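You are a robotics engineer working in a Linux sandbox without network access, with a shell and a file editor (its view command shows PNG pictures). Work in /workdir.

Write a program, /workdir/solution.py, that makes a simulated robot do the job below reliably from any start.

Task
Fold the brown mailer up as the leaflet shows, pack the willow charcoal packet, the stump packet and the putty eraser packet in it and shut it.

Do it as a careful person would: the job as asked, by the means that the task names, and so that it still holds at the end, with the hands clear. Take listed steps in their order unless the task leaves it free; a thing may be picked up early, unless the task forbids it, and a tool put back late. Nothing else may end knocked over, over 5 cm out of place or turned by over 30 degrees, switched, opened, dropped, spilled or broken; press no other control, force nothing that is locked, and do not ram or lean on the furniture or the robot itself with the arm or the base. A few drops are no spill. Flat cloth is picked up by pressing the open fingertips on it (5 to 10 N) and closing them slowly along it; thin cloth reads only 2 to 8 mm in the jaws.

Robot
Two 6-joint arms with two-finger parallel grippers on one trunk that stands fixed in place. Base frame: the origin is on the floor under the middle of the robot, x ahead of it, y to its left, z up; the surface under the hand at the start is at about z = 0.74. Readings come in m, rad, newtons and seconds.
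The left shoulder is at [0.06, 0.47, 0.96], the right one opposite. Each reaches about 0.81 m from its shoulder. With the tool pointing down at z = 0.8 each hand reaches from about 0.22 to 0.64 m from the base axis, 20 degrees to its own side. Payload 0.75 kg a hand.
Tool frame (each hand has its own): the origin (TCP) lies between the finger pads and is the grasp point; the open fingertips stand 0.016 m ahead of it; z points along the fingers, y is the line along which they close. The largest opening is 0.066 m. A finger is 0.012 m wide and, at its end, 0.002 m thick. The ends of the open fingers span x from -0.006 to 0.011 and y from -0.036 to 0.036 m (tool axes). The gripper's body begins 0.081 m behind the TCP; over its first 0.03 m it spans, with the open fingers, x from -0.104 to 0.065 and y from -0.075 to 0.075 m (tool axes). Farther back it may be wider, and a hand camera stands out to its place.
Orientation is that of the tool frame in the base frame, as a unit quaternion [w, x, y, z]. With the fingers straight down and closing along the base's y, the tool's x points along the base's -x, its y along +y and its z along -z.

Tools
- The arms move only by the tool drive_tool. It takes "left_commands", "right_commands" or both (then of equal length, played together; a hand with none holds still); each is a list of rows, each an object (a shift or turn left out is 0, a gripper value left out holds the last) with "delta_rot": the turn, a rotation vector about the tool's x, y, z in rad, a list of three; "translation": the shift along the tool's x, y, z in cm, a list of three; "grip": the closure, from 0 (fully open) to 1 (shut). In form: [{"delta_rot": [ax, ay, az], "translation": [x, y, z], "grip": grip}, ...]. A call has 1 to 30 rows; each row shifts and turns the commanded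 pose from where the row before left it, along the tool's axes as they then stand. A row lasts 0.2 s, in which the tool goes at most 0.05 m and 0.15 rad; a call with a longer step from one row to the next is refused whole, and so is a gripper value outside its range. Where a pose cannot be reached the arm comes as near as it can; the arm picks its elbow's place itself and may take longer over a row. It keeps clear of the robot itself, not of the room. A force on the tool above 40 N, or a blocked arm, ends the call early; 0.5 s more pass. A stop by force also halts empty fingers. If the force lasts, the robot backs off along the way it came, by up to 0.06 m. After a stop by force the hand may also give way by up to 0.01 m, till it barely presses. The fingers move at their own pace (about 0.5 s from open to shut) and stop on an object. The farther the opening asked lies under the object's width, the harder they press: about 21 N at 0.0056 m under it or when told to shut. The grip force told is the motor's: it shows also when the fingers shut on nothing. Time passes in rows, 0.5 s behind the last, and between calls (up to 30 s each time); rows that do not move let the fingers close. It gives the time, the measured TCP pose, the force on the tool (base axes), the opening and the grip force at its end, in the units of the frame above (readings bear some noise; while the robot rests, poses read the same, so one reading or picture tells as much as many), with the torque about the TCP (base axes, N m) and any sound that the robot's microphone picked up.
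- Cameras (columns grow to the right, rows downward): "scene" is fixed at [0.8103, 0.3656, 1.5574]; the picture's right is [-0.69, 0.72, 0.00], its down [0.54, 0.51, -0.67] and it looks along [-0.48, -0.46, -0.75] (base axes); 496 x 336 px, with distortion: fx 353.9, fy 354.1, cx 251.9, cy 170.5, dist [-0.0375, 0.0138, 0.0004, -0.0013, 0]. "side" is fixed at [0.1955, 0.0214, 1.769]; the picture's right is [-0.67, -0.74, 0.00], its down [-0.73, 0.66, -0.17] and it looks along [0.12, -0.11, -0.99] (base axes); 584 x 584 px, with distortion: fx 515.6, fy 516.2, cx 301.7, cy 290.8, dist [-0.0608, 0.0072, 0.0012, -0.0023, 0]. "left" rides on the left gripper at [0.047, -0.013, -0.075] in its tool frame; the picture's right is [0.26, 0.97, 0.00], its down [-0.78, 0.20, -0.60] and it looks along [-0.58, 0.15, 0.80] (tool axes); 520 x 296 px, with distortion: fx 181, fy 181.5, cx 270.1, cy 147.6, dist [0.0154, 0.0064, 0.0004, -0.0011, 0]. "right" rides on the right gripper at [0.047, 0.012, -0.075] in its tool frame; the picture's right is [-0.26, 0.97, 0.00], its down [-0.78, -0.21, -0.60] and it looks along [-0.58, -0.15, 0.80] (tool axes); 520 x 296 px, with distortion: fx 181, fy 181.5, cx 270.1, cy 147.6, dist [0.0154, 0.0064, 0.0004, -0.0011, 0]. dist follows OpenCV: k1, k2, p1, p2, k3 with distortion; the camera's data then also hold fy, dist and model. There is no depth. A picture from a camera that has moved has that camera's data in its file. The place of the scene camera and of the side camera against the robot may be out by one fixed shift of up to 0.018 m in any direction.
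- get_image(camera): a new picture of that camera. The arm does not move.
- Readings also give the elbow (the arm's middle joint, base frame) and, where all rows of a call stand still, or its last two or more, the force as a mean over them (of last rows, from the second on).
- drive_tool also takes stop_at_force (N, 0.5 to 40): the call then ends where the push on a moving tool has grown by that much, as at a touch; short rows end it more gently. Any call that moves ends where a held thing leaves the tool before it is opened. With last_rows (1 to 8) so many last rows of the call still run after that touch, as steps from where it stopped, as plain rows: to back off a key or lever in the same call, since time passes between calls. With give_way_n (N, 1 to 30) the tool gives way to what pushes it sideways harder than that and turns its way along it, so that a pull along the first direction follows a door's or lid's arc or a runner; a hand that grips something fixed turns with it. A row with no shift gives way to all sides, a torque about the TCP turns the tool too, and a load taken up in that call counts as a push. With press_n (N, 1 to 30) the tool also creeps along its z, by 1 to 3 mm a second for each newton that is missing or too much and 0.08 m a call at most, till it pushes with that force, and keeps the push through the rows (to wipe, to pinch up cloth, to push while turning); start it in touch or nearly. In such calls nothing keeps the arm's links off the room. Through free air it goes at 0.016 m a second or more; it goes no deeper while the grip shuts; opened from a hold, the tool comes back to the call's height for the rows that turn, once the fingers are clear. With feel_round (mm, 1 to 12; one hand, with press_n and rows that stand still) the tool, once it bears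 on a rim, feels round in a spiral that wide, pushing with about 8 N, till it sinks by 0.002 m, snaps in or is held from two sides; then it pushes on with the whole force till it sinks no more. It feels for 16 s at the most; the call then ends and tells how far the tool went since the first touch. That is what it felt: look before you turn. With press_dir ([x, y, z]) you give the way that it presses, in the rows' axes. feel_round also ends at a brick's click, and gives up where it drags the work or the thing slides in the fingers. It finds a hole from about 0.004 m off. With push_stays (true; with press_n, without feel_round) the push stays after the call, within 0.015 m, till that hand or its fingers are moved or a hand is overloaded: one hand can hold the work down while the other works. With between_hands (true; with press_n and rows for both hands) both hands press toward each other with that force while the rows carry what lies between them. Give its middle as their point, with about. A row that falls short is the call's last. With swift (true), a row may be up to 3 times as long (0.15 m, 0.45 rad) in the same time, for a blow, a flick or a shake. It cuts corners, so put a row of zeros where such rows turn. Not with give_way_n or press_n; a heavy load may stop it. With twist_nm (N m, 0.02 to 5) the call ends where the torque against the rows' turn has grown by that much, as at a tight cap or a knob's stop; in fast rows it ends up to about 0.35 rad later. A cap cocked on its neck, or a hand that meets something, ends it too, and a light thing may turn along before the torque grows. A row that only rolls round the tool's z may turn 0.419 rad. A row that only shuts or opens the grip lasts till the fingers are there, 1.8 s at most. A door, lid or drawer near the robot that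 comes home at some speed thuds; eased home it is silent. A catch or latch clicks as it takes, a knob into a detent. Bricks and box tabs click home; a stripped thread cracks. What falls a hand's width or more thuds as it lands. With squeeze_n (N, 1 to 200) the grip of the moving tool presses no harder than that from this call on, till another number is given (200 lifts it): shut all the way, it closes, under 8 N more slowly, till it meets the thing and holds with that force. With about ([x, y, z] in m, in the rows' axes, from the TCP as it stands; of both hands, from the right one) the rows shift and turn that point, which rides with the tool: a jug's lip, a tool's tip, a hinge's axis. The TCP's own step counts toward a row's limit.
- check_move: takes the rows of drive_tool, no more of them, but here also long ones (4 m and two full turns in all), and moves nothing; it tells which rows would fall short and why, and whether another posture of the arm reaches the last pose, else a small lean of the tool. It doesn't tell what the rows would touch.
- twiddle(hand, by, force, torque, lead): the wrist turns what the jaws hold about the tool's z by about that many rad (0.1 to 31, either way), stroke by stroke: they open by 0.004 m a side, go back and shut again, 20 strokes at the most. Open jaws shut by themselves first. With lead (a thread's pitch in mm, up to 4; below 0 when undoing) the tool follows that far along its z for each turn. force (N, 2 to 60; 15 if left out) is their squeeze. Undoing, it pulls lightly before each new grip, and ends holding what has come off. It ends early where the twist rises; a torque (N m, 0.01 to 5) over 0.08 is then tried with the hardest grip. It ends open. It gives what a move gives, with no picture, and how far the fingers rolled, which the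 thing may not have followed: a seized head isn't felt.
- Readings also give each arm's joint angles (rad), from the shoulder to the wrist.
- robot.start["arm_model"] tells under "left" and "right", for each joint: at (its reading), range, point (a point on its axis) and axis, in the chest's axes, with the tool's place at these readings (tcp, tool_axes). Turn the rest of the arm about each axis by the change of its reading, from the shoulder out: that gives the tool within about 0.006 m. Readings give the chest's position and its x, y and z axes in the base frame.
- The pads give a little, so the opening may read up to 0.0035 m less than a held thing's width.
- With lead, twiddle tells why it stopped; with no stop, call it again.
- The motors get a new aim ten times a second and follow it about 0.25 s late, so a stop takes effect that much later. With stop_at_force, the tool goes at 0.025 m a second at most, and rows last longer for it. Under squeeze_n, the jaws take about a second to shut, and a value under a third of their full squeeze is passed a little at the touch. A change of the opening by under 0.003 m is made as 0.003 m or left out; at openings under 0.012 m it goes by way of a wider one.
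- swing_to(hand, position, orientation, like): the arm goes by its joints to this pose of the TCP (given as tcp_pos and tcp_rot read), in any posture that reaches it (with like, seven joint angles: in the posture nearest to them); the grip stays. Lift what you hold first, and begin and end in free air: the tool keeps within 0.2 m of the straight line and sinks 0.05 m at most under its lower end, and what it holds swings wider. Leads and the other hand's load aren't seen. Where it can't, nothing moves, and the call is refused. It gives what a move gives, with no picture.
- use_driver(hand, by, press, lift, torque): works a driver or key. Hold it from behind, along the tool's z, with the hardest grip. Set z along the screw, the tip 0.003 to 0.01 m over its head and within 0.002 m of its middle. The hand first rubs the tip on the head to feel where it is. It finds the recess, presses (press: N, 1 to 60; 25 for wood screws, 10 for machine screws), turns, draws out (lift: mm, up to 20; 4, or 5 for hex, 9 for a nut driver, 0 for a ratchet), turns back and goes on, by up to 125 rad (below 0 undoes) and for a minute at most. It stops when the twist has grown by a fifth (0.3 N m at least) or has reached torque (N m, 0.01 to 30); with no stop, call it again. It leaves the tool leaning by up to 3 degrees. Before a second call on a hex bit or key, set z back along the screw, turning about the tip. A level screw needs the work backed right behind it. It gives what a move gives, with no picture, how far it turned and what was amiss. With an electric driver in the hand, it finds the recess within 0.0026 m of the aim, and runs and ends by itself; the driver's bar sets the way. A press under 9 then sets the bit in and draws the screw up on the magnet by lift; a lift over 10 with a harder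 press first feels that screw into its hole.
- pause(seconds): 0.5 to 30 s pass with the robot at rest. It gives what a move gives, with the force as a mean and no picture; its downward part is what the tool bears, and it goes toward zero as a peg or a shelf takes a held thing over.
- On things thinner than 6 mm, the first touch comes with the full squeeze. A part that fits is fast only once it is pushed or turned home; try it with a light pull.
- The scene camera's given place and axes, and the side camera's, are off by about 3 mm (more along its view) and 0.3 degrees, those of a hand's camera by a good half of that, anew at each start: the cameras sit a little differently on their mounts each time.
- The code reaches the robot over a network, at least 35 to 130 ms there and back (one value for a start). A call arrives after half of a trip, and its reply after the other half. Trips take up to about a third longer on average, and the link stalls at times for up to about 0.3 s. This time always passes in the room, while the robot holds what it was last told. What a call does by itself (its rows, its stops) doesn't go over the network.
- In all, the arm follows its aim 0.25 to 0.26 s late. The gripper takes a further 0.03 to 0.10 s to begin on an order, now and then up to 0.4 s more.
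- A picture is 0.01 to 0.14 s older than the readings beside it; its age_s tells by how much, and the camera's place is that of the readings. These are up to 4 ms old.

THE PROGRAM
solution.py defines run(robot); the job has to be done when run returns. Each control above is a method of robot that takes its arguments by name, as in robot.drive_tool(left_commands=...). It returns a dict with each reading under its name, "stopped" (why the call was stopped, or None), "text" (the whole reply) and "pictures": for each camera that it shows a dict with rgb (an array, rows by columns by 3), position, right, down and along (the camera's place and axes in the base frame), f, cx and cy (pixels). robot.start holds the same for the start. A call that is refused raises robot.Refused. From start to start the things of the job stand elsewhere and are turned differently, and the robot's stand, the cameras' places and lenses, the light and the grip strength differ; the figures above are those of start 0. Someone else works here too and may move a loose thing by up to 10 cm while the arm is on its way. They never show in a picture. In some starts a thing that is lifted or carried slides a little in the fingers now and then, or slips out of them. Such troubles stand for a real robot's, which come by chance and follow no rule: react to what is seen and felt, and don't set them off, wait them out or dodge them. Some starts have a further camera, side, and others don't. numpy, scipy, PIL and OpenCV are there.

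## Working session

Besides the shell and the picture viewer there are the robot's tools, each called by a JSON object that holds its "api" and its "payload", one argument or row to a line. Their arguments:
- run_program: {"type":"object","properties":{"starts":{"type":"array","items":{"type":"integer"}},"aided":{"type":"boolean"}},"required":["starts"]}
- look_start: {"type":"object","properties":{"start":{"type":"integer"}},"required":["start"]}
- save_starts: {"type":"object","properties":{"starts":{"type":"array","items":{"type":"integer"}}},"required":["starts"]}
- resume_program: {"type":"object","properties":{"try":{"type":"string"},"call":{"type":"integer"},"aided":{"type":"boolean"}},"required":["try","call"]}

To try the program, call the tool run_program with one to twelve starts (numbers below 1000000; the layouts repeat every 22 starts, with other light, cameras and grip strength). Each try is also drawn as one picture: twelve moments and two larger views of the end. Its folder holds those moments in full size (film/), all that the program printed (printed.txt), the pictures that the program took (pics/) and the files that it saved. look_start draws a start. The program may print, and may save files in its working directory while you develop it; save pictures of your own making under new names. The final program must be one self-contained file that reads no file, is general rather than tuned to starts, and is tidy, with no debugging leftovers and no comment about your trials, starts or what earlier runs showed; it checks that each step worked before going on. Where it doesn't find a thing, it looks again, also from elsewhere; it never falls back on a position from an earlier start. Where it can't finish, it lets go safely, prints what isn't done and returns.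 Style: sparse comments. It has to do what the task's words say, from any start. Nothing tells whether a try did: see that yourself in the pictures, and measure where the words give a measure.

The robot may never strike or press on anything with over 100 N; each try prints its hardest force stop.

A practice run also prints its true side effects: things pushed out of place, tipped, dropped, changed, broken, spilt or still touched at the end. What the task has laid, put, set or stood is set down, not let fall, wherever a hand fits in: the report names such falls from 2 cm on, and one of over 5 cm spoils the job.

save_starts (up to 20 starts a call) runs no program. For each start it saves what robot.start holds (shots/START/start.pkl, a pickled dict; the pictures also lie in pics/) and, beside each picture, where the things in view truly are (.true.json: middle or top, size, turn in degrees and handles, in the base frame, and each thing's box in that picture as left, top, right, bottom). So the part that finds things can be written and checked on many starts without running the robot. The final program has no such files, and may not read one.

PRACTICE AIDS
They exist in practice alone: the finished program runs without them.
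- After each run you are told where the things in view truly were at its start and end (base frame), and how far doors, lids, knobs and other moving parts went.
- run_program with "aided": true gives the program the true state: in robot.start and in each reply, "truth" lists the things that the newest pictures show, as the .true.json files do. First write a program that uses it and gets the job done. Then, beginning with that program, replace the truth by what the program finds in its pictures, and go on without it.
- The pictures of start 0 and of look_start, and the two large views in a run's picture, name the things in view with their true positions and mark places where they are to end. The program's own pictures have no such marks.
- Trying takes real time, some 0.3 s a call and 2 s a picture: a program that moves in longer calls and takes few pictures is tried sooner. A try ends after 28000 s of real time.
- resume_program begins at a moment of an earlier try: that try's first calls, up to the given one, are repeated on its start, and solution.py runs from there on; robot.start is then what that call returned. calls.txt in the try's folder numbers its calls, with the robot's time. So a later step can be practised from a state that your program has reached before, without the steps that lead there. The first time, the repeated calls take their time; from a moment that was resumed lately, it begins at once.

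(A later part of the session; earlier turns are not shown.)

```bash
cd /workdir; cat src/see.py src/plan.py
```

```text
from model import *


def sample(image, pixels, outside=0.0):
    return map_coordinates(image, [pixels[..., 1], pixels[..., 0]], order=1, cval=outside)


class View:
    """A wrist camera's picture, without distortion and with both hands marked."""

    def __init__(self, arm, picture):
        self.arm, self.q = arm, arm.q.copy()
        self.focal = np.array([picture["f"], picture.get("fy", picture["f"])], float)
        self.centre = np.array([picture["cx"], picture["cy"]], float)
        K = np.array([[self.focal[0], 0, self.centre[0]], [0, self.focal[1], self.centre[1]], [0, 0, 1]])
        rgb, lens = np.asarray(picture["rgb"], np.float32), np.array(picture.get("dist", np.zeros(5)), float)
        rgb, framed = cv2.undistort(rgb, K, lens), cv2.undistort(np.ones_like(rgb[..., 0]), K, lens)
        self.colour = np.log(gaussian_filter(rgb, (0.7, 0.7, 0)) + 10)
        self.warmth, self.light = self.colour[..., 0] - self.colour[..., 2], self.colour.mean(2)
        p, R = arm.forward(self.q)
        axes = Rotation.from_matrix(np.array([picture["right"], picture["down"], picture["along"]]).T).as_matrix()
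        self.mount = (1000 * np.array(picture["position"]) - p) @ R, R.T @ axes
        self.free = self.without_hands(np.uint8(framed > 0.99))
        plain = (self.free > 0) & (self.warmth < np.percentile(self.warmth[self.free > 0], 45))
        arm.greys.append(np.median((self.colour - self.light[..., None])[plain], axis=0))
        self.tint = np.moveaxis(self.colour - np.median(arm.greys, axis=0), 2, 0)
        self.card = np.clip((self.tint[0] - self.tint[2] - 0.19) / 0.07, -1, 1) * self.free
        self.spots = 4 * np.argwhere(self.free[::4, ::4])[:, ::-1]

    def camera(self, nudge=np.zeros(6)):
        arm = self.arm
        p, R = arm.forward(self.q + arm.offsets)
        R_camera = R @ self.mount[1] @ turn(np.radians(arm.mount[3:] + nudge[3:]))
        return p + arm.shift + R @ (self.mount[0] + arm.mount[:3]) + nudge[:3], R_camera

    def project(self, points, camera=None):
        p, R = camera or self.camera()
        x = (points - p) @ R
        return x[..., :2] / np.maximum(x[..., 2:], 1) * self.focal + self.centre

    def rays(self, pixels, camera):
        return np.c_[(pixels - self.centre) / self.focal, np.ones(len(pixels))] @ camera[1].T

    def without_hands(self, free):
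        camera, other = self.camera(), self.arm.other
        for arm, parts in ((self.arm, fingers(self.arm.width)), (other, fingers(other.width) + other.body)):
            p, R = arm.now()
            for part in parts:
                points = part @ R.T + p
                points = points[(points - camera[0]) @ camera[1][:, 2] > 12]
                if len(points) > 2:
                    cv2.fillConvexPoly(free, cv2.convexHull(np.int32(self.project(points, camera))), 0)
        return cv2.erode(free, np.ones((5, 5)), borderValue=0).astype(np.float32)

    def likeness(self, colour):
        """From -1 where a pixel surely has another colour to 1 where it has this one."""
        red, green, blue = self.tint
        bright = np.percentile(self.light[self.free > 0], 75)
        maps = {"yellow": (2 * green - red - blue - 0.33) / 0.1, "blue": (blue - red - 0.3) / 0.2,
                "black": np.minimum((bright - 0.5 - self.light) / 0.15, (0.25 - abs(red - blue)) / 0.1)}
        image = np.max([*maps.values(), (red - blue - 0.15) / 0.07], 0) if colour == "wood" else maps[colour]
        image = np.float32(np.where(self.free, np.clip(image, -1, 1), -1))
        lettering = int(12 * self.focal[0] / (self.camera()[0][2] - TABLE - 30)) | 1
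        return cv2.morphologyEx(image, cv2.MORPH_CLOSE, np.ones((lettering, lettering))) * self.free

    def heights(self, box):
        """For each pixel, how high over the table it meets the mailer; negative where it doesn't."""
        camera, (rows, columns) = self.camera(), self.free.shape
        rays = self.rays(grid(np.arange(0.5, rows, 2), np.arange(0.5, columns, 2))[:, ::-1], camera)
        panel, depth = box.hit(camera[0], rays)
        heights = np.where(panel < 0, -10, camera[0][2] + depth * rays[:, 2] - TABLE).reshape(rows // 2, -1)
        return cv2.dilate(cv2.resize(heights, (columns, rows), interpolation=cv2.INTER_NEAREST), np.ones((3, 3)))


def search(views, maps, points, weights, places):
    """The place (x, y, yaw) at which a pattern of points best agrees with the maps, and its score."""
    scores = np.zeros(len(places))
    for i in range(0, len(places), 2000):
        some = places[i:i + 2000]
        world = points @ rz(-np.radians(some[:, 2])) + np.c_[some[:, :2], np.full(len(some), TABLE)][:, None]
        for view, image in zip(views, maps):
            pixels = np.clip(view.project(world) + 0.5, 0, np.array(image.shape[::-1]) - 1).astype(int)
            scores[i:i + 2000] += image[pixels[..., 1], pixels[..., 0]] @ weights
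    return places[scores.argmax()], scores.max()


def around(place, reach, step, turn_reach, turn_step):
    shifts = np.arange(-reach, reach + step / 2, step)
    return place + grid(shifts, shifts, np.arange(-turn_reach, turn_reach + turn_step / 2, turn_step))


def find_box(views, box, reach, turn_reach):
    points, maps = box.local(box.surface(18)), [view.card for view in views]
    place = search(views, maps, points, np.ones(len(points)), around(box.place, reach, 14, turn_reach, 6))[0]
    return box.moved(search(views, maps, points, np.ones(len(points)), around(place, 12, 4, 6, 2))[0])


class Outline:
    """The mailer's edges that a view should show."""

    def __init__(self, view, box, camera):
        self.view = view
        R, t = box.frames()
        faces, R = R[:, :, 2], R[EDGE_PANEL]
        points, outward, face = apply(R, EDGE_POINT) + t[EDGE_PANEL], apply(R, EDGE_NORMAL), R[:, :, 2]
        pixels = view.project(points, camera)
        along = view.project(points + np.cross(face, outward), camera) - pixels
        normals = along[:, ::-1] * [1, -1] / np.maximum(length(along), 1e-6)[:, None]

        def across(way):
            return np.sign(((view.project(points + way, camera) - pixels) * normals).sum(1))[:, None]

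        normals = normals * across(outward)
        inside = box.hit(camera[0], view.rays(pixels - 2 * normals, camera))[0]
        beyond, depth = box.hit(camera[0], view.rays(pixels + 3 * normals, camera))
        flush = (abs((faces[beyond] * face).sum(1)) > cos(25)) & (abs(depth - (points - camera[0]) @ camera[1][:, 2]) < 10)
        shown = (inside == EDGE_PANEL) & ((beyond < 0) | ~flush) & (sample(view.free, pixels) > 0.99)
        self.panel, self.local = EDGE_PANEL[shown], (EDGE_POINT + across(face) * UP * CARD / 2)[shown]
        self.normals, self.outer, self.span = normals[shown], beyond[shown] < 0, length(along[shown])
        self.pixels = view.project(self.points(box), camera)

    def points(self, box):
        R, t = box.frames()
        return apply(R[self.panel], self.local) + t[self.panel]

    def match(self, reach):
        """For each edge point, how far along its normal the picture has an edge, and how clear that is (0 to 1)."""
        steps = np.arange(-reach - 1.5, reach + 1.6, 0.5)
        line = self.pixels[:, None] + steps[:, None] * self.normals[:, None]
        warmth, light, free = (sample(image, line) for image in (self.view.warmth, self.view.light, self.view.free))
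        contrast = np.where(self.outer[:, None], (warmth[:, :-4] - warmth[:, 4:]) / 0.16, abs(light[:, :-4] - light[:, 4:]) / 0.25)
        contrast *= free[:, :-4] * free[:, 4:] > 0.99
        steps, i = steps[2:-2], np.arange(len(line))
        peaks = (contrast[:, 1:-1] >= contrast[:, :-2]) & (contrast[:, 1:-1] > contrast[:, 2:])
        k = 1 + (peaks * np.minimum(contrast[:, 1:-1], 1.5) * np.exp(-0.5 * (steps[1:-1] / reach) ** 2)).argmax(1)
        before, at, after = contrast[i, k - 1], contrast[i, k], contrast[i, k + 1]
        fine = np.clip((after - before) / (4 * at - 2 * before - 2 * after + 1e-9), -0.5, 0.5)
        return steps[k] + fine / 2, peaks[i, k - 1] * np.clip(2 * at - 0.6, 0, 1)


def fit(views, box, spread, place=(8, 8, 4), nudge=(0.4, 0.08), reaches=(12, 8, 5, 3, 2.5)):
    """Fits the mailer to the edges in the views. The numbers tell how far off the angles, the place and each camera may be."""
    names = list(spread)
    sigma = np.r_[place, list(spread.values()), np.tile(np.repeat(nudge, 3), len(views))]
    x, n = np.zeros(len(sigma)), 3 + len(names)

    def state(x):
        angles = {name: box.angles[name] + change for name, change in zip(names, x[3:])}
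        return box.moved(box.place + x[:3]).folded(angles), [v.camera(d) for v, d in zip(views, x[n:].reshape(-1, 6))]

    def drawn(x):
        model, cameras = state(x)
        return np.concatenate([(o.view.project(o.points(model), c) * o.normals).sum(1) for o, c in zip(outlines, cameras)])

    for reach in reaches:
        model, cameras = state(x)
        outlines = [Outline(view, model, camera) for view, camera in zip(views, cameras)]
        matches = [outline.match(reach) for outline in outlines]
        offsets, clear = np.concatenate(matches, axis=1)
        trust = clear * np.concatenate([np.where(o.outer, 1, 0.4) * np.minimum(o.span / 0.6, 1) for o in outlines])
        here = drawn(x)
        J = np.array([(drawn(x + step) - here) / 0.05 for step in 0.05 * np.eye(len(x))]).T
        change = np.zeros(len(x))
        for scale in (reach / 2, reach / 3, reach / 4, reach / 4):
            weights = trust / (1 + ((J @ change - offsets) / scale) ** 2) / max(1, reach / 3) ** 2
            H = J.T @ (J * weights[:, None]) + np.diag(sigma ** -2.0)
            change = np.linalg.solve(H, J.T @ (weights * offsets) - x / sigma ** 2)
        x = x + change
    good = (abs(J @ change - offsets) < 1.2) & (clear > 0)
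    outer = np.concatenate([o.outer for o in outlines])
    for outline, (offsets, clear) in zip(outlines, matches):
        outline.seen, outline.clear = outline.pixels + offsets[:, None] * outline.normals, clear
    model = state(x)[0]
    model.agreement = good[outer].sum() / (outer.sum() + 20)
    model.doubt = dict(zip(names, np.sqrt(np.diag(np.linalg.inv(H)))[3:]))
    return model, outlines


def calibrate(arms, outlines, box):
    """Fits joint offsets, shoulder shifts, camera mounts and the place of the flat blank to all its outlines so far."""
    sigma = np.r_[np.radians([1.5, 1, 1, 4, 4, 4]), 10, 10, 4, 1.6, 1.6, 1.6, 0.16, 0.16, 0.16]
    points = [box.local(outline.points(box)) for outline in outlines]

    def errors(x):
        for arm, values in zip(arms, x[3:].reshape(2, -1) * sigma):
            arm.offsets, arm.shift, arm.mount = np.split(values, [6, 9])
        model = box.moved(x[:3])
        return [((o.view.project(p @ model.axes.T + model.at(0, 0)) - o.seen) * o.normals).sum(1)[o.clear > 0.5]
                for o, p in zip(outlines, points)]

    def cost(x):
        e = np.concatenate(errors(x))
        return np.r_[e / (1 + (e / 0.7) ** 2) ** 0.25, x[3:]]

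    x = np.concatenate([box.place] + [np.r_[arm.offsets, arm.shift, arm.mount] / sigma for arm in arms])
    x = least_squares(cost, x, method="lm", max_nfev=12 * len(x)).x
    return box.moved(x[:3]), max(np.median(abs(e)) for e in errors(x))


def evidence(views, box):
    """How well this state of the mailer explains the brown areas and the edges in the views."""
    score = 0
    for view in views:
        camera = view.camera()
        covered = box.hit(camera[0], view.rays(view.spots, camera))[0] >= 0
        outline = Outline(view, box, camera)
        offsets, clear = outline.match(3)
        score += 2 * view.card[view.spots[covered, 1], view.spots[covered, 0]].sum()
        score += 5 * outline.span @ (clear * np.exp(-(offsets / 2.5) ** 2) - 0.35)
    return score


def locate(views, box, loose, fixed, reach):
    """The mailer within reach of box as the views show it; the loose creases may be at any angle, the fixed ones stay."""
    spread = {name: 3 for name, angle in box.angles.items() if abs(angle) > 3 and name not in fixed} | dict.fromkeys(loose, 6)
    found = []
    for start in (box, find_box(views, box, reach, 6 * np.ceil(reach / 20))):
        model = fit(views, start, spread)[0]
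        for name in loose:
            options = [model.folded({name: angle}) for angle in range(*SWING[name.split()[-1]], 6)]
            model = max([model] + options, key=lambda m: evidence(views, m) - 0.3 * abs(m.angles[name] - box.angles[name]))
        angles = {name: model.angles[name] for name in loose}
        found.append(fit(views, box.moved(model.place).folded(angles), spread, reaches=(8, 5, 3, 2.5))[0])
    return max(found, key=partial(evidence, views))


def find_block(view, likeness, size, level, spans):
    """The place within spans of a block with that size, colour and level, and how well the picture agrees (up to 1)."""
    xs, ys = (np.arange(low, high, 4.0) for low, high in spans)
    above = sample(likeness, view.project(grid(xs, ys, [TABLE + level + size[2] / 2]))).reshape(len(xs), -1)
    steps = 4 * np.arange(-1 - length(size) // 8, 2 + length(size) // 8)
    peaks = []
    for yaw in range(0, 180, 10):
        beyond = (abs(grid(steps, steps, [0]) @ rz(np.radians(yaw))) - np.divide(size, 2))[:, :2].max(1).reshape(len(steps), -1)
        inside, band = beyond < 0, abs(beyond - 8) < 6
        scores = cv2.filter2D(above, -1, inside / inside.sum() - 0.5 * band / band.sum(), borderType=cv2.BORDER_CONSTANT)
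        i, j = np.unravel_index(scores.argmax(), scores.shape)
        peaks.append((scores.max(), xs[i], ys[j], yaw))
    start = np.array(max(peaks)[1:])

    def silhouette(place):
        hull = ConvexHull(view.project(cuboid(size, place, level)))
        return (pixels @ hull.equations[:, :2].T + hull.equations[:, 2]).max(1), hull.volume

    pixels = np.argwhere(likeness != 0)[:, ::-1]
    pixels = pixels[silhouette(start)[0] < 14]
    values = likeness[pixels[:, 1], pixels[:, 0]]
    place = minimize(lambda place: -np.clip(0.5 - silhouette(place)[0], 0, 1) @ values, start, method="Nelder-Mead",
                     options={"initial_simplex": start + 4 * np.eye(4, 3), "xatol": 0.2, "fatol": 1, "maxfev": 90}).x
    beyond, area = silhouette(place)
    band = values[abs(beyond - 4) < 2] > 0
    return place, values[beyond < 0].sum() / area - band.sum() / (1 + len(band))
from steps import *


def outside(gaps):
    return length(np.maximum(gaps, 0)) + np.minimum(gaps.max(-1), 0)


def placed(points, places):
    """Points about the origin, turned and shifted to each of the places."""
    return points @ rz(-np.radians(places[:, 2])) + (places * [1, 1, 0])[:, None]


def thinned(points, cell=12):
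    return points[np.unique(np.round(points / cell), axis=0, return_index=True)[1]]


class Room:
    """What the hands and the card have to keep off: the robot's platform, the leaflet, the board with its packets."""

    def __init__(self):
        self.near, self.far, self.board = 190.0, 648.0, None

    def measure(self, blank):
        x = blank.edges()[:, 0]
        self.near, self.far = x.min(), max(self.far, x.min() + 450, x.max() + 25)

    def gap(self, points):
        x, z = points[..., 0], points[..., 2]
        gap = np.minimum(outside(np.stack([x - 185, z - 833], -1)), self.far + 0.68 * np.maximum(z - TABLE - 28, 0) - x)
        if self.board is None:
            return gap
        local = abs((points - [*self.board[:2], TABLE]) @ rz(np.radians(self.board[2])))
        return np.min([gap, outside(local - [70, 130, 18]), outside(local - [58, 105, 34])], 0)


class Ghost:
    """Stands in for an arm while steps are rehearsed, and notes its poses."""

    def __init__(self, arm, box):
        self.arm, self.name, self.side, self.width, self.softness = arm, arm.name, arm.side, 50.0, arm.softness
        self.opening, self.holds, self.raised, self.load = arm.opening, arm.holds, arm.raised, arm.load
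        self.poses, self.openings, self.legs = [], [], []
        if arm.holds:
            p, R = arm.aim()
            self.move((box.local(p) + UP * TABLE, box.axes.T @ R))

    def play(self, poses, opening=None, **_):
        self.openings += list(np.broadcast_to(self.opening if opening is None else opening, len(poses)))
        self.poses += poses
        self.opening = self.openings[-1]

    def move(self, *way, opening=None, **_):
        self.play(list(way), opening)

    def jaws(self, opening, **_):
        self.opening = opening

    def aim(self):
        return self.poses[-1]

    def solve(self, *_):
        return None, 0

    def rest(self, *_):
        pass

    now, anchor, settle, wait = aim, rest, rest, rest

    def slack(self, places):
        p, R = map(np.array, zip(*self.poses))
        q, slack = self.arm.solve(placed(p, places), rz(np.radians(places[:, 2]))[:, None] @ R)
        jumps = abs(np.diff(q, axis=1, prepend=q[:, :1])).max(2)
        jumps[:, self.legs] = 0
        return np.where(jumps.max(1) > 2.5, -50, slack.min(1))

    def sweep(self):
        return np.vstack([self.arm.hand(w) @ R.T + p for (p, R), w in zip(self.poses, self.openings)])


class Rehearsal(Steps):
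    """Goes through steps with the mailer at the origin and without moving, to tell where there is room for them."""

    def __init__(self, job, script):
        self.left, self.right = Ghost(job.left, job.box), Ghost(job.right, job.box)
        self.left.other, self.right.other = self.right, self.left
        self.room, self.box, self.fixed = job.room, job.box.moved((0, 0, 0)), job.fixed
        self.edges = thinned(self.box.edges())
        self.card = self.edges[(self.edges[:, 2] < TABLE + 50) | (self.edges[:, 0] > 150)]
        self.rests = np.array([(-51, -88, 0), (-51, 88, 0) if self.box.angles["front"] > 60 else (-96, 133, 0)])
        for step, *arguments in script:
            step(self, *[getattr(self, a.name) if isinstance(a, Arm) else a for a in arguments])

    def travel(self, arm, pose, opening=None):
        arm.legs.append(len(arm.poses))
        arm.move(pose, opening=opening)

    def clasp(self, arm, panel, layers=1):
        arm.holds, arm.raised = panel, 0

    def margins(self, places, card=np.zeros((0, 3))):
        ghosts = [ghost for ghost in (self.left, self.right) if ghost.poses]
        margins = np.min([ghost.slack(places) for ghost in ghosts], 0)
        hands = thinned(np.vstack([ghost.sweep() for ghost in ghosts]))
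        points = np.vstack([hands[(hands[:, 2] < 870) | (hands[:, 0] > 180)], card])
        for i in np.nonzero(margins > -5)[0]:
            margins[i] = min(margins[i], self.room.gap(placed(points, places[i:i + 1])).min())
        return margins

    def best_place(self, start, home, avoid=None):
        """A place near home that has room for the steps, keeps the card off the points to avoid and can be reached from start."""
        places = np.vstack([start, grid(np.arange(320, 461, 14.0), np.arange(40, 311, 18), np.arange(-35, 22, 7))])
        margins = np.minimum(self.margins(places, self.card), placed(self.rests, places)[..., 0].min(1) - self.room.near + 20)
        if avoid is not None:
            gaps = cKDTree(avoid).query(placed(self.edges, places), distance_upper_bound=45)[0]
            margins = np.minimum(margins, gaps.min(1) - 20)
        worth = np.minimum(margins, 15) - length((places - home) * [1, 1, 4]) / 16
        worth[0] += 3
        for i in np.argsort(-worth):
            gaps = self.room.gap(placed(self.card, np.linspace(start, places[i], 9))).min(1)
            if gaps.min() >= min(gaps[0], gaps[-1], 12) - 2:
                return places[i], margins[i]
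```

```bash
cd /workdir; cat dev/harness.py dev/full.py dev/build.py dev/edit.py dev/views.py; ls runs | tail -20
```

```text
"dev job: logging, checkpoints, truth beside the estimate"
import sys,os,pickle,inspect,time; sys.path[:0]=['/workdir/src','/workdir/dev']
from job import *
import job
np.set_printoptions(precision=1,suppress=True,linewidth=220)
_log=[None]
def P(*a):
    if _log[0] is None: _log[0]=open('log.txt','w')
    print(*a,file=_log[0],flush=True)
def short(n): return n.replace('brown mailer ','').replace('lid wing','wing').replace('tuck flap','tuck').replace('wall top','top').replace(' wall','')
PIVOT={'front':(-51.5,0),'back':(51.5,0),'lid':(114.5,0),'tuck':(214.3,0)}
for n,s in (('left',1),('right',-1)):
    PIVOT.update({n+' front ear':(-83.7,s*85),n+' back ear':(83.7,s*85),n+' wing':(162.85,s*77.1),n+' outer':(0,s*88.3),n+' top':(0,s*151.25),n+' inner':(0,s*158.1)})
class Spy:
    "counts and logs the calls"
    def __init__(s,robot,n=0,check=True): s.r=robot; s.n=n; s.start=robot.start; s.Refused=robot.Refused; s.check=check; s.t=0; s.truth={}; s.last=None; s.pic=None
    def __getattr__(s,name):
        if name.startswith('__'): raise AttributeError(name)
        def f(**k):
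            if name=='drive_tool' and s.check:
                c=s.r.check_move(**{a:b for a,b in k.items() if a.endswith('commands')}); s.n+=1
                if c['text']!='every row is in reach': P('  CHECK',s.n,c['text'][:300])
            o=getattr(s.r,name)(**k); s.n+=1
            if name!='get_image':
                s.t=o.get('t',s.t); s.last=o
                t=[l for l in o['text'].split('\n') if l and not l.startswith(('left','right','chest','t:','stops so'))]
                if t or o['stopped']: P('  call',s.n,str(t or o['stopped'])[:250])
            else:
                if 'heard' in o.get('text',''): P('  pic call',s.n,o['text'][-80:])
                s.truth={short(t['name']):t for t in o.get('truth',[])}; s.pic=o['pictures'][k['camera']]
            return o
        return f
def truth_box(S,old):
    m=S.get('brown mailer'); ang={k:t['now'] for k,t in S.items() if k in PANELS and 'now' in t}
    A=dict(old.angles) if old else dict.fromkeys(PANELS,0.0); A.update(ang); M=Mailer(0,0,0,A)
    a=[];x=[]
    if m: a.append([0,0]); x.append(m['centre'][:2])
    for k in ang:
        p=PANELS[k][0]; ok=True
        while p!='base': ok&=p in ang; p=PANELS[p][0]
        if ok: a.append(M.on(k,*PIVOT[k])[:2]); x.append(S[k]['pivot'][:2])
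    if len(a)<3: return Mailer(*old.place,A)
    a=np.array(a)@[1,1j]; x=1000*np.array(x)@[1,1j]; yaw=np.angle(((x-x.mean())*(a-a.mean()).conj()).sum()); c=x.mean()-np.exp(1j*yaw)*a.mean()
    return Mailer(c.real,c.imag,np.degrees(yaw),A)
def ab(k): return k.replace('left ','L').replace('right ','R').replace('front ear','fe').replace('back ear','be')
def show(b,S=None): return '(%.0f %.0f %.1f) '%tuple(b.place)+' '.join('%s=%.0f%s'%(ab(k),a,'?' if S and k not in S else '') for k,a in b.angles.items() if abs(a)>1.7)
_last={}
def brief(b,S):
    "only the creases that changed since they were last shown"
    o=[k for k in b.angles if k in S and abs(b.angles[k]-_last.get(k,0))>2.5]; _last.update({k:b.angles[k] for k in o})
    return '(%.0f %.0f %.1f) '%tuple(b.place)+' '.join('%s=%.0f'%(ab(k),b.angles[k]) for k in o) if S else ''
class Dev(Job):
    notes=True; gauge=np.zeros(3); extra=('scene',)
    @property
    def spy(s): return s.left.robot
    def G(s,place):
        "true place -> own frame"
        return np.r_[(rz(np.radians(s.gauge[2]))@[*place[:2],0])[:2]+s.gauge[:2],place[2]+s.gauge[2]]
    def true(s,cams,S=None):
        S=dict(S or {})
        for c in cams: s.spy.get_image(camera=c); S.update(s.spy.truth)
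        return S
    def tbox(s,S):
        b=truth_box(S,s.box)
        return b if (b.place==s.box.place).all() else b.moved(s.G(b.place))
    @property
    def aided(s): return 'truth' in s.spy.start
    def snap(s,arm):
        v=super().snap(arm); v.picture=s.spy.pic; v.truth=s.spy.truth; v.n=s.spy.n; s.views=getattr(s,'views',[])[-3:]+[v]
        pickle.dump(dict(arm=arm.name,pic=s.spy.pic,arms=[{k:x for k,x in a.__dict__.items() if k not in('robot','other')} for a in (s.left,s.right)],truth=v.truth,box=s.box,gauge=s.gauge),open('v%04d.pkl'%v.n,'wb'))
        return v
    def report(s,tag,*a):
        if tag=='survey': s.survey=getattr(s,'survey','')+' %.2f'%a[0]; return
        if tag=='located' and a[0]==1: return
        P(tag,*['%.2f'%x if isinstance(x,float) else x for x in a])
    def calibrate(s):
        s.survey=''
        try: super().calibrate()
        finally: P('CAL',s.survey,'box',s.box.place,*[f'{a.name} {np.degrees(a.offsets)} {a.shift}' for a in (s.left,s.right)])
        S=s.true(('scene',),s.spy.truth) if s.aided else {}
        if 'brown mailer' in S:
            t=truth_box(S,None); a=s.box.yaw-t.yaw; s.gauge=np.r_[s.box.place[:2]-(rz(np.radians(a))@[t.x,t.y,0])[:2],a]; P('true',t.place)
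    def free_hands(s):
        import traceback; e=sys.exc_info()[1]
        P('TROUBLE #%d'%s.spy.n,s.doing,'|',repr(e),[f'{t.name}:{t.lineno}' for t in traceback.extract_tb(e.__traceback__)][1:]); super().free_hands()
    def look(s,arm,*loose):
        before=s.box; t0=time.process_time(); n0=s.spy.n
        try: super().look(arm,*loose)
        finally:
            est=s.box; v=s.views[-1]; o=''; b=est; S={}
            if s.aided:
                S=s.true(s.extra,v.truth); b=s.tbox(S); m=S.get('brown mailer',{})
                o='| z %.0f tilt %s err %s '%(1000*m.get('centre',[0,0,0.7414])[2]-741.4,m.get('tilt'),est.place-b.place)+' '.join('%s%+.0f'%(ab(k),est.angles[k]-b.angles[k]) for k in b.angles if k in S and abs(est.angles[k]-b.angles[k])>3)
            pickle.dump(dict(views=[w.n for w in s.views if w.n>n0],before=before,fixed=s.fixed,loose=loose,truth=b,seen=list(S),est=est),open('l%04d.pkl'%v.n,'wb'))
            P('look',arm.name[0],'#%d t%.0f'%(v.n,s.spy.t),'(%.0f %.0f %.1f)'%tuple(est.place),*['%s=%.0f'%(ab(k),est.angles[k]) for k in loose],'ag %.2f'%getattr(est,'agreement',0),o)
    def spot(s,view,name,near=None):
        f=super().spot(view,name,near); t=view.truth.get(name+' packet')
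        if f and t: e=f[0]-s.G([*(1000*np.array(t['centre'][:2])),t['yaw']]); P('     err',np.r_[e[:2],wrap(e[2],180),f[1]+748-1000*t['centre'][2]],'local',s.box.local(np.r_[f[0][:2],TABLE]))
        return f
    def note(s,tag):
        if not s.notes: return
        S=s.true(('scene',)) if s.aided else {}; b=s.tbox(S)
        P('   ',tag,'#%d'%s.spy.n,brief(b,S),*[f'| {a.name[0]} at {b.local(a.now()[0])} err {(a.now()[0]-a.aim()[0])@b.axes} w {a.width:.1f}' for a in (s.left,s.right) if length(b.local(a.now()[0]))<250])
    def tips(s,tag,arm=None):
        if not s.notes: return
        a=arm or s.left; S=s.true((a.name,)) if s.aided else {}; b=s.tbox(S); p,R=a.now(); T=[b.local(p+k*R[:,1]*a.width/2) for k in (1,-1)]
        P('   ',tag,'#%d'%s.spy.n,brief(b,S),'tips',*T,'w %.1f'%a.width,'err',(p-a.aim()[0])@b.axes,'F',s.spy.last[a.name+'_contact_force'])
    def tab(s,tag,a):
        if not s.notes: return
        h=a.name; S=s.true((h,)) if s.aided else {}; b=s.tbox(S); A=[b.angles[f'{h} {k}'] for k in ('outer','top','inner')]
        P('   ',tag,'#%d'%s.spy.n,np.array(A),'tab',b.local(b.on(h+' inner',0,a.side*222.1))[1:].round(2).tolist(),'w %.1f'%a.width,'at',b.local(a.now()[0]),'f/b %.0f %.0f'%(b.angles['front'],b.angles['back']),'tilt',S.get('brown mailer',{}).get('tilt'),[k for k in ('outer','top','inner') if f'{h} {k}' not in S] or '')
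    def tuck(s,tag):
        S=s.true(('scene','left','right')); b=s.tbox(S); m=S.get('brown mailer',{}); o=''
        for a in (s.left,s.right):
            p,R=a.now(); F,t=b.frame('lid'); o+=f' | {a.name[0]} '+' '.join(str((p+k*R[:,1]*a.width/2-t)@F) for k in ((1,-1) if a.width>15 else (0,)))+' w %.1f'%a.width
        P('   tuck',tag,'(%.0f %.0f %.1f)'%tuple(b.place),*['%s=%.0f'%(k,b.angles[k]) if k in S else k+'?' for k in ('back','lid','tuck')],'z %.0f'%(1000*m.get('centre',[0,0,0])[2]-741.4),'tilt',m.get('tilt'),o)
    def save(s,name):
        r=s.spy; s.left.robot=s.right.robot=None; s.views=[]; s.seen=None; pickle.dump((s.__dict__,r.n),open(name+'.pkl','wb')); s.left.robot=s.right.robot=r; P('SAVED',name,'call',r.n)
def begin(robot,resume=None,cls=Dev,check=True):
    if type(robot).__name__=='Fake': return robot.dry(resume)
    if resume:
        d,n=pickle.load(open('/workdir/runs/'+resume+'.pkl','rb')); J=cls.__new__(cls); J.__dict__.update(d); J.left.robot=J.right.robot=Spy(robot,n,check); J.left.pressing=J.right.pressing=False
        return J
    return cls(Spy(robot,0,check))

def parts(J,names='begin walls left_side right_side packets lid'):
    try:
        for n in names.split(): getattr(J,n)(); J.save(n)
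        P('FINISHED t%.0f'%J.spy.t)
    except Exception as e:
        if type(J).__name__=='DryJob': raise
        J.free_hands()
    for a in (J.left,J.right):
        with suppress(Trouble): J.park(a)
def guarded(f):
    import traceback
    def run(robot):
        try: f(robot)
        except Exception as e:
            if type(robot).__name__=='Fake': raise
            P('ENDED',type(e).__name__,e,[f'{t.name}:{t.lineno}' for t in traceback.extract_tb(e.__traceback__)][2:])
    return run
import sys; sys.path.insert(0,'/workdir/dev')
from harness import *
@guarded
def run(robot): parts(begin(robot,check=False))
"src/*.py -> one file: python3 dev/build.py OUT"
import re,sys
out=[]
for name in ('core','model','see','steps','plan','job'):
    s=open(f'/workdir/src/{name}.py').read()
    s=re.sub(r'^from \w+ import \*\n','',s,flags=re.M)
    s=re.sub(r'^ +self\.(note|tips|tab|tuck|report)\(.*\n','',s,flags=re.M)
    s=re.sub(r'^    def note\(self.*\n    tips = .*\n\n','',s,flags=re.M)
    s=re.sub(r'^    def report\(self.*\n\n','',s,flags=re.M)
    out.append(s.strip('\n'))
head='''"""Folds the brown mailer, packs the three packets in it and shuts it."""\n\n'''
open(sys.argv[1],'w').write(head+'\n\n\n'.join(out)+'\n')
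def sub(path,a,b):
    s=open(path).read(); assert s.count(a)==1,(path,s.count(a),a); open(path,'w').write(s.replace(a,b))
def between(path,a,z,b):
    s=open(path).read(); i=s.index(a); j=s.index(z,i+1) if z else len(s); open(path,'w').write(s[:i]+b+s[j:])
"rebuilds saved views offline"
import sys,glob,pickle; sys.path[:0]=['/workdir/src','/workdir/dev']
from see import *
np.set_printoptions(precision=2,suppress=True,linewidth=200)
_start=pickle.load(open('/workdir/shots/0/start.pkl','rb'))
class Bot: start=_start
def load(f):
    d=pickle.load(open(f,'rb')); L,R=Arm(Bot,'left'),Arm(Bot,'right'); L.other,R.other=R,L
    for a,x in zip((L,R),d['arms']): a.__dict__.update(x)
    v=View(L if d['arm']=='left' else R,d['pic']); v.truth=d['truth']; v.gauge=d['gauge']; v.box=d['box']; v.rgb=d['pic']['rgb']; return v
def G(g,place): return np.r_[(rz(np.radians(g[2]))@[*place[:2],0])[:2]+g[:2],place[2]+g[2]]
087_start1
087_start18
088_start18
088_start27
088_start30
088_start32
088_start35
088_start42
089_start44
089_start46
089_start47
089_start48
089_start51
089_start53
089_start55
089_start56
089_start58
089_start59
089_start60
089_start65
```

```bash
cd /workdir; cut -c1-260 runs/089_start51/log.txt | head -90
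```

```text
CAL  0.87 0.83 0.81 0.83 0.83 0.79 0.83 0.87 0.80 0.83 0.83 0.79 0.84 0.84 box [393.4 199.1  21.3] left [ 0.8 -0.8  0.6 -5.7 -0.1 -4.8] [ 1.   3.9 -4.7] right [-0.5  0.2  0.1  1.5  2.3 -0.8] [-0.9 -3.9  8.4]
TROUBLE #32 finding the mailer | Trouble('the pictures of the flat mailer do not agree') ['calibrate:78', 'calibrate:93']
CAL  0.86 0.83 0.82 0.83 0.83 0.76 0.83 0.88 0.83 0.84 0.84 0.80 0.85 0.84 box [394.7 197.7  21.2] left [ 0.8 -0.4  0.2 -5.8 -0.1 -4.6] [ 0.6  4.6 -4.2] right [-0.6  0.4 -0.4  1.4  2.6 -0.7] [-0.6 -4.6  5.7]
true [399.4 200.7  22. ]
board [ 428.  -264.8   95.8] 0.72
board [ 427.  -266.2   95.9] 0.75
SAVED begin call 73
    squeezed #79 (394 199 20.5)  tips [ 79.4 130.   -2.5] [79.9 81.  -0.1] w 49.0 err [ 5.2 -1.5  4.3] F [-9.2, 3.8, 9.0]
    turned #81 (396 198 19.1) Lbe=58 tips [ 79.5 108.7  38.1] [80.6 83.8  3.4] w 42.7 err [ 4.  -2.4  4.3] F [-12.4, 9.2, 9.3]
look l #85 t185 (396 195 19.4) Lbe=25 ag 0.84 | z -0 tilt 0 err [-0.9 -2.   0.4] 
    astride #90 (397 197 19.0) Lbe=26 tips [ 77.7 120.2   4.4] [ 77.8 103.6  20.9] w 23.4 err [ 0.1 -0.6  0.1] F [2.5, 0.9, 4.0]
    ear held #93 (399 195 19.0) Lbe=44 | l at [ 77.4 104.7  24. ] err [ 0.7 -0.9  2.8] w 1.8
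station [390. 238. -14.] 11.48
look l #100 t210 (388 234 -11.0) back=32 Lbe=27 ag 0.74 | z 1 tilt 0 err [-1.2 -1.4  0.1] 
    astride #106 (389 235 -11.1) back=31 Lbe=27 tips [ 73.1 100.2  34.4] [ 82.1 114.5  19.6] w 22.4 err [ 1.4  1.1 -0.3] F [2.7, 1.2, 4.4]
    ear held #109 (387 236 -12.2) Lbe=38 | l at [ 75.  103.   33.1] err [1.9 1.  0.6] w 1.8
    over #112 (380 235 -13.0) front=3 back=143 Lbe=-24 Rbe=-10 | l at [ 34.7 107.6  32. ] err [5.2 1.4 5.8] w 2.4
look l #117 t243 (374 239 -15.2) back=71 Lbe=3 ag 0.78 | z -0 tilt 0 err [-1.  -2.4  0.1] 
    squeezed #124 (375 242 -15.4) front=-0 back=72 Lbe=4 tips [-75.1 131.   -2.9] [-75.5  75.8  -0.3] w 55.3 err [ 1.4 -0.8  2.5] F [-6.0, 2.0, 22.1]
    turned #126 (376 240 -15.5) Lfe=11 tips [-75.4 100.   30. ] [-75.7  82.6   6. ] w 29.7 err [ 1.  -2.3 -2.8] F [-4.0, 6.2, 4.4]
look l #130 t267 (377 236 -15.3) Lfe=11 ag 0.81 | z 1 tilt 0 err [ 0.9 -2.6  0.1] 
    squeezed #137 (376 239 -15.4)  tips [-75.1 130.1  -2.5] [-75.2  76.5  -0.4] w 53.6 err [-0.4 -1.8  2.9] F [-2.7, 3.2, 21.3]
    turned #139 (376 234 -14.6) Lfe=17 tips [-73.1 103.9  29.8] [-73.5  87.2   7. ] w 28.3 err [ 1.8 -2.4 -1.1] F [-4.4, 6.8, 5.4]
look l #143 t291 (377 230 -14.4) Lfe=16 ag 0.79 | z 1 tilt 0 err [ 0.6 -2.3  0.2] 
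    astride #148 (376 233 -14.6)  tips [-76.9 121.5   2.9] [-76.8 106.6  17.7] w 21.0 err [ 0.4 -0.7 -0.2] F [-3.9, 0.0, 6.8]
    ear held #151 (374 227 -15.8) back=69 Lfe=44 | l at [-76.3 107.8  22.8] err [2.6 0.8 1.6] w 1.8
station [390. 238. -14.] 15.73
look l #157 t313 (385 231 -15.9) front=17 Lfe=23 ag 0.85 | z -0 tilt 0 err [-0.8 -1.7  0. ] 
    astride #162 (386 233 -15.9) front=18 Lfe=22 tips [-86.7 117.9  10.3] [-82.  102.6  25.3] w 22.0 err [-0.5  1.6 -0.3] F [-4.8, 0.5, 5.2]
    ear held #165 (395 233 -12.8) front=13 back=66 Lfe=44 | l at [-83.2 102.2  29.2] err [2.  0.8 2.1] w 1.8
    over #169 (399 225 -8.5) front=145 Lfe=-21 Rfe=-19 | l at [-22.5 108.2  29.7] err [ 3.8 -2.7  3.5] w 1.8
look l #174 t369 (380 221 -17.7) front=85 Lfe=-1 ag 0.84 | z -0 tilt 0 err [-0.3 -1.6  0.1] Lfe-4
SAVED walls call 175
station [379.8 220.9 -17.7] 15.15
look l #182 t380 (381 222 -17.7) ag 0.81 | z 1 tilt 0 err [ 0.1 -2.3  0.2] Lfe-4
look l #186 t384 (379 220 -17.9) ag 0.82 | z 1 tilt 0 err [-2.2 -1.2  0.1] Lfe-4
    ear #194 (380 224 -16.8) front=78 Lfe=169 Rfe=-8 Rbe=-1 | l at [-36.8  50.   18. ] err [-3.9 -1.2 -1.5] w 0.0 | r at [-62.2 -38.2  44.5] err [-2.4  0.5 -2.6] w 2.4
look l #202 t448 (381 222 -17.7) Lfe=102 ag 0.86 | z -0 tilt 0 err [-0.4 -1.6 -0.1] 
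station [390. 148.  -7.] 17.51
look l #211 t460 (393 147 -6.8) ag 0.78 | z 1 tilt 0 err [ 2.1 -2.7 -0.1] 
    ear #218 (393 148 -6.4) front=87 Lfe=101 Lbe=152 | l at [40.2 51.4 22.4] err [ 1.3 -1.1 -0.6] w 0.0 | r at [ 69.3 -69.   40.8] err [3.1 2.4 1.5] w 1.8
look l #223 t501 (391 148 -6.7) Lbe=89 ag 0.78 | z 1 tilt 0 err [-2.6 -1.2 -0.2] front-4
station [390.7 147.5  -6.7] 16.62
    before #229 (390 146 -6.2)  tips [-23.7 240.9   7.3] [-24.  208.5  36.6] w 43.7 err [-1.  -0.1  0.2] F [1.2, 1.6, 4.9]
    side up #233 (392 147 -6.3) Lbe=91 Louter=89 Ltop=7 Linner=6 | l at [-25.   61.7 124.9] err [ 1.2  1.  -0.5] w 43.7 | r at [ 69.6 -69.   40.9] err [ 2.6  0.7 -0.3] w 1.8
look l #239 t528 (391 146 -6.9) Louter=40 Linner=5 ag 0.84 | z -0 tilt 0 err [-1.  -3.  -0.2] Linner+4
station [390. 130.   0.] 15.07
look l #244 t533 (388 130 0.1) ag 0.77 | z 1 tilt 0 err [-0.9 -3.1  0.1] 
    down #251 [90.2 98.4 44.3] tab [42.7, 12.28] w 47.9 at [-11.3  66.9  13.1] f/b 87 90 tilt 0 
    down #253 [90.  98.4 46.7] tab [44.91, 10.86] w 47.9 at [-9.5 66.8  6.7] f/b 87 90 tilt 0 
  call 255 ['stopped in row 1 (left hand): the held thing left the tool; the commanded pose is now the measured one']
TROUBLE #255 rolling in the left wall | Trouble('the left arm was held up: stopped in row 1 (left hand): the held thing left the tool; the commanded pose is now the measured one') ['action:312', 'at_side:285', 'roll_side:271', 'move:242', 'play:232', 'drive:22
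located 2 0.75 0.61 6.00
located 3 0.74 0.45 2.46
look l #269 t586 (394 129 -0.5) Louter=87 Linner=142 ag 0.74 | z -0 tilt 0 err [-0.1 -2.7 -0.3] 
station [418. 274. -35.] 2.27
TROUBLE #274 rolling in the left wall | Trouble('the right arm cannot reach [424. 169. 785.]') ['action:312', 'at_side:284', 'station:181', 'shift:174', 'carry:180', 'move:242', 'play:229', 'joints:183']
located 2 0.71 0.91 3.56
located 3 0.75 0.53 4.26
look l #284 t614 (395 128 -0.5) Louter=89 Linner=133 ag 0.75 | z -0 tilt 0 err [ 1.  -3.9 -0. ] 
station [446. 256. -35.] 2.50
TROUBLE #289 rolling in the left wall | Trouble('the right arm cannot reach [448. 153. 785.]') ['action:312', 'at_side:284', 'station:181', 'shift:174', 'carry:180', 'move:242', 'play:229', 'joints:183']
located 2 0.76 0.87 1.85
look l #297 t636 (391 125 -0.8) Louter=84 Linner=98 ag 0.76 | z -0 tilt 0 err [-2.1 -6.6 -0.1] front+4
station [418. 274. -35.] 2.27
TROUBLE #302 rolling in the left wall | Trouble('the right arm cannot reach [424. 169. 785.]') ['action:312', 'at_side:284', 'station:181', 'shift:174', 'carry:180', 'move:242', 'play:229', 'joints:183']
TROUBLE #306 rolling in the left wall | Trouble('it did not work in several tries') ['left_side:455', 'latch:323', 'achieve:238']
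```

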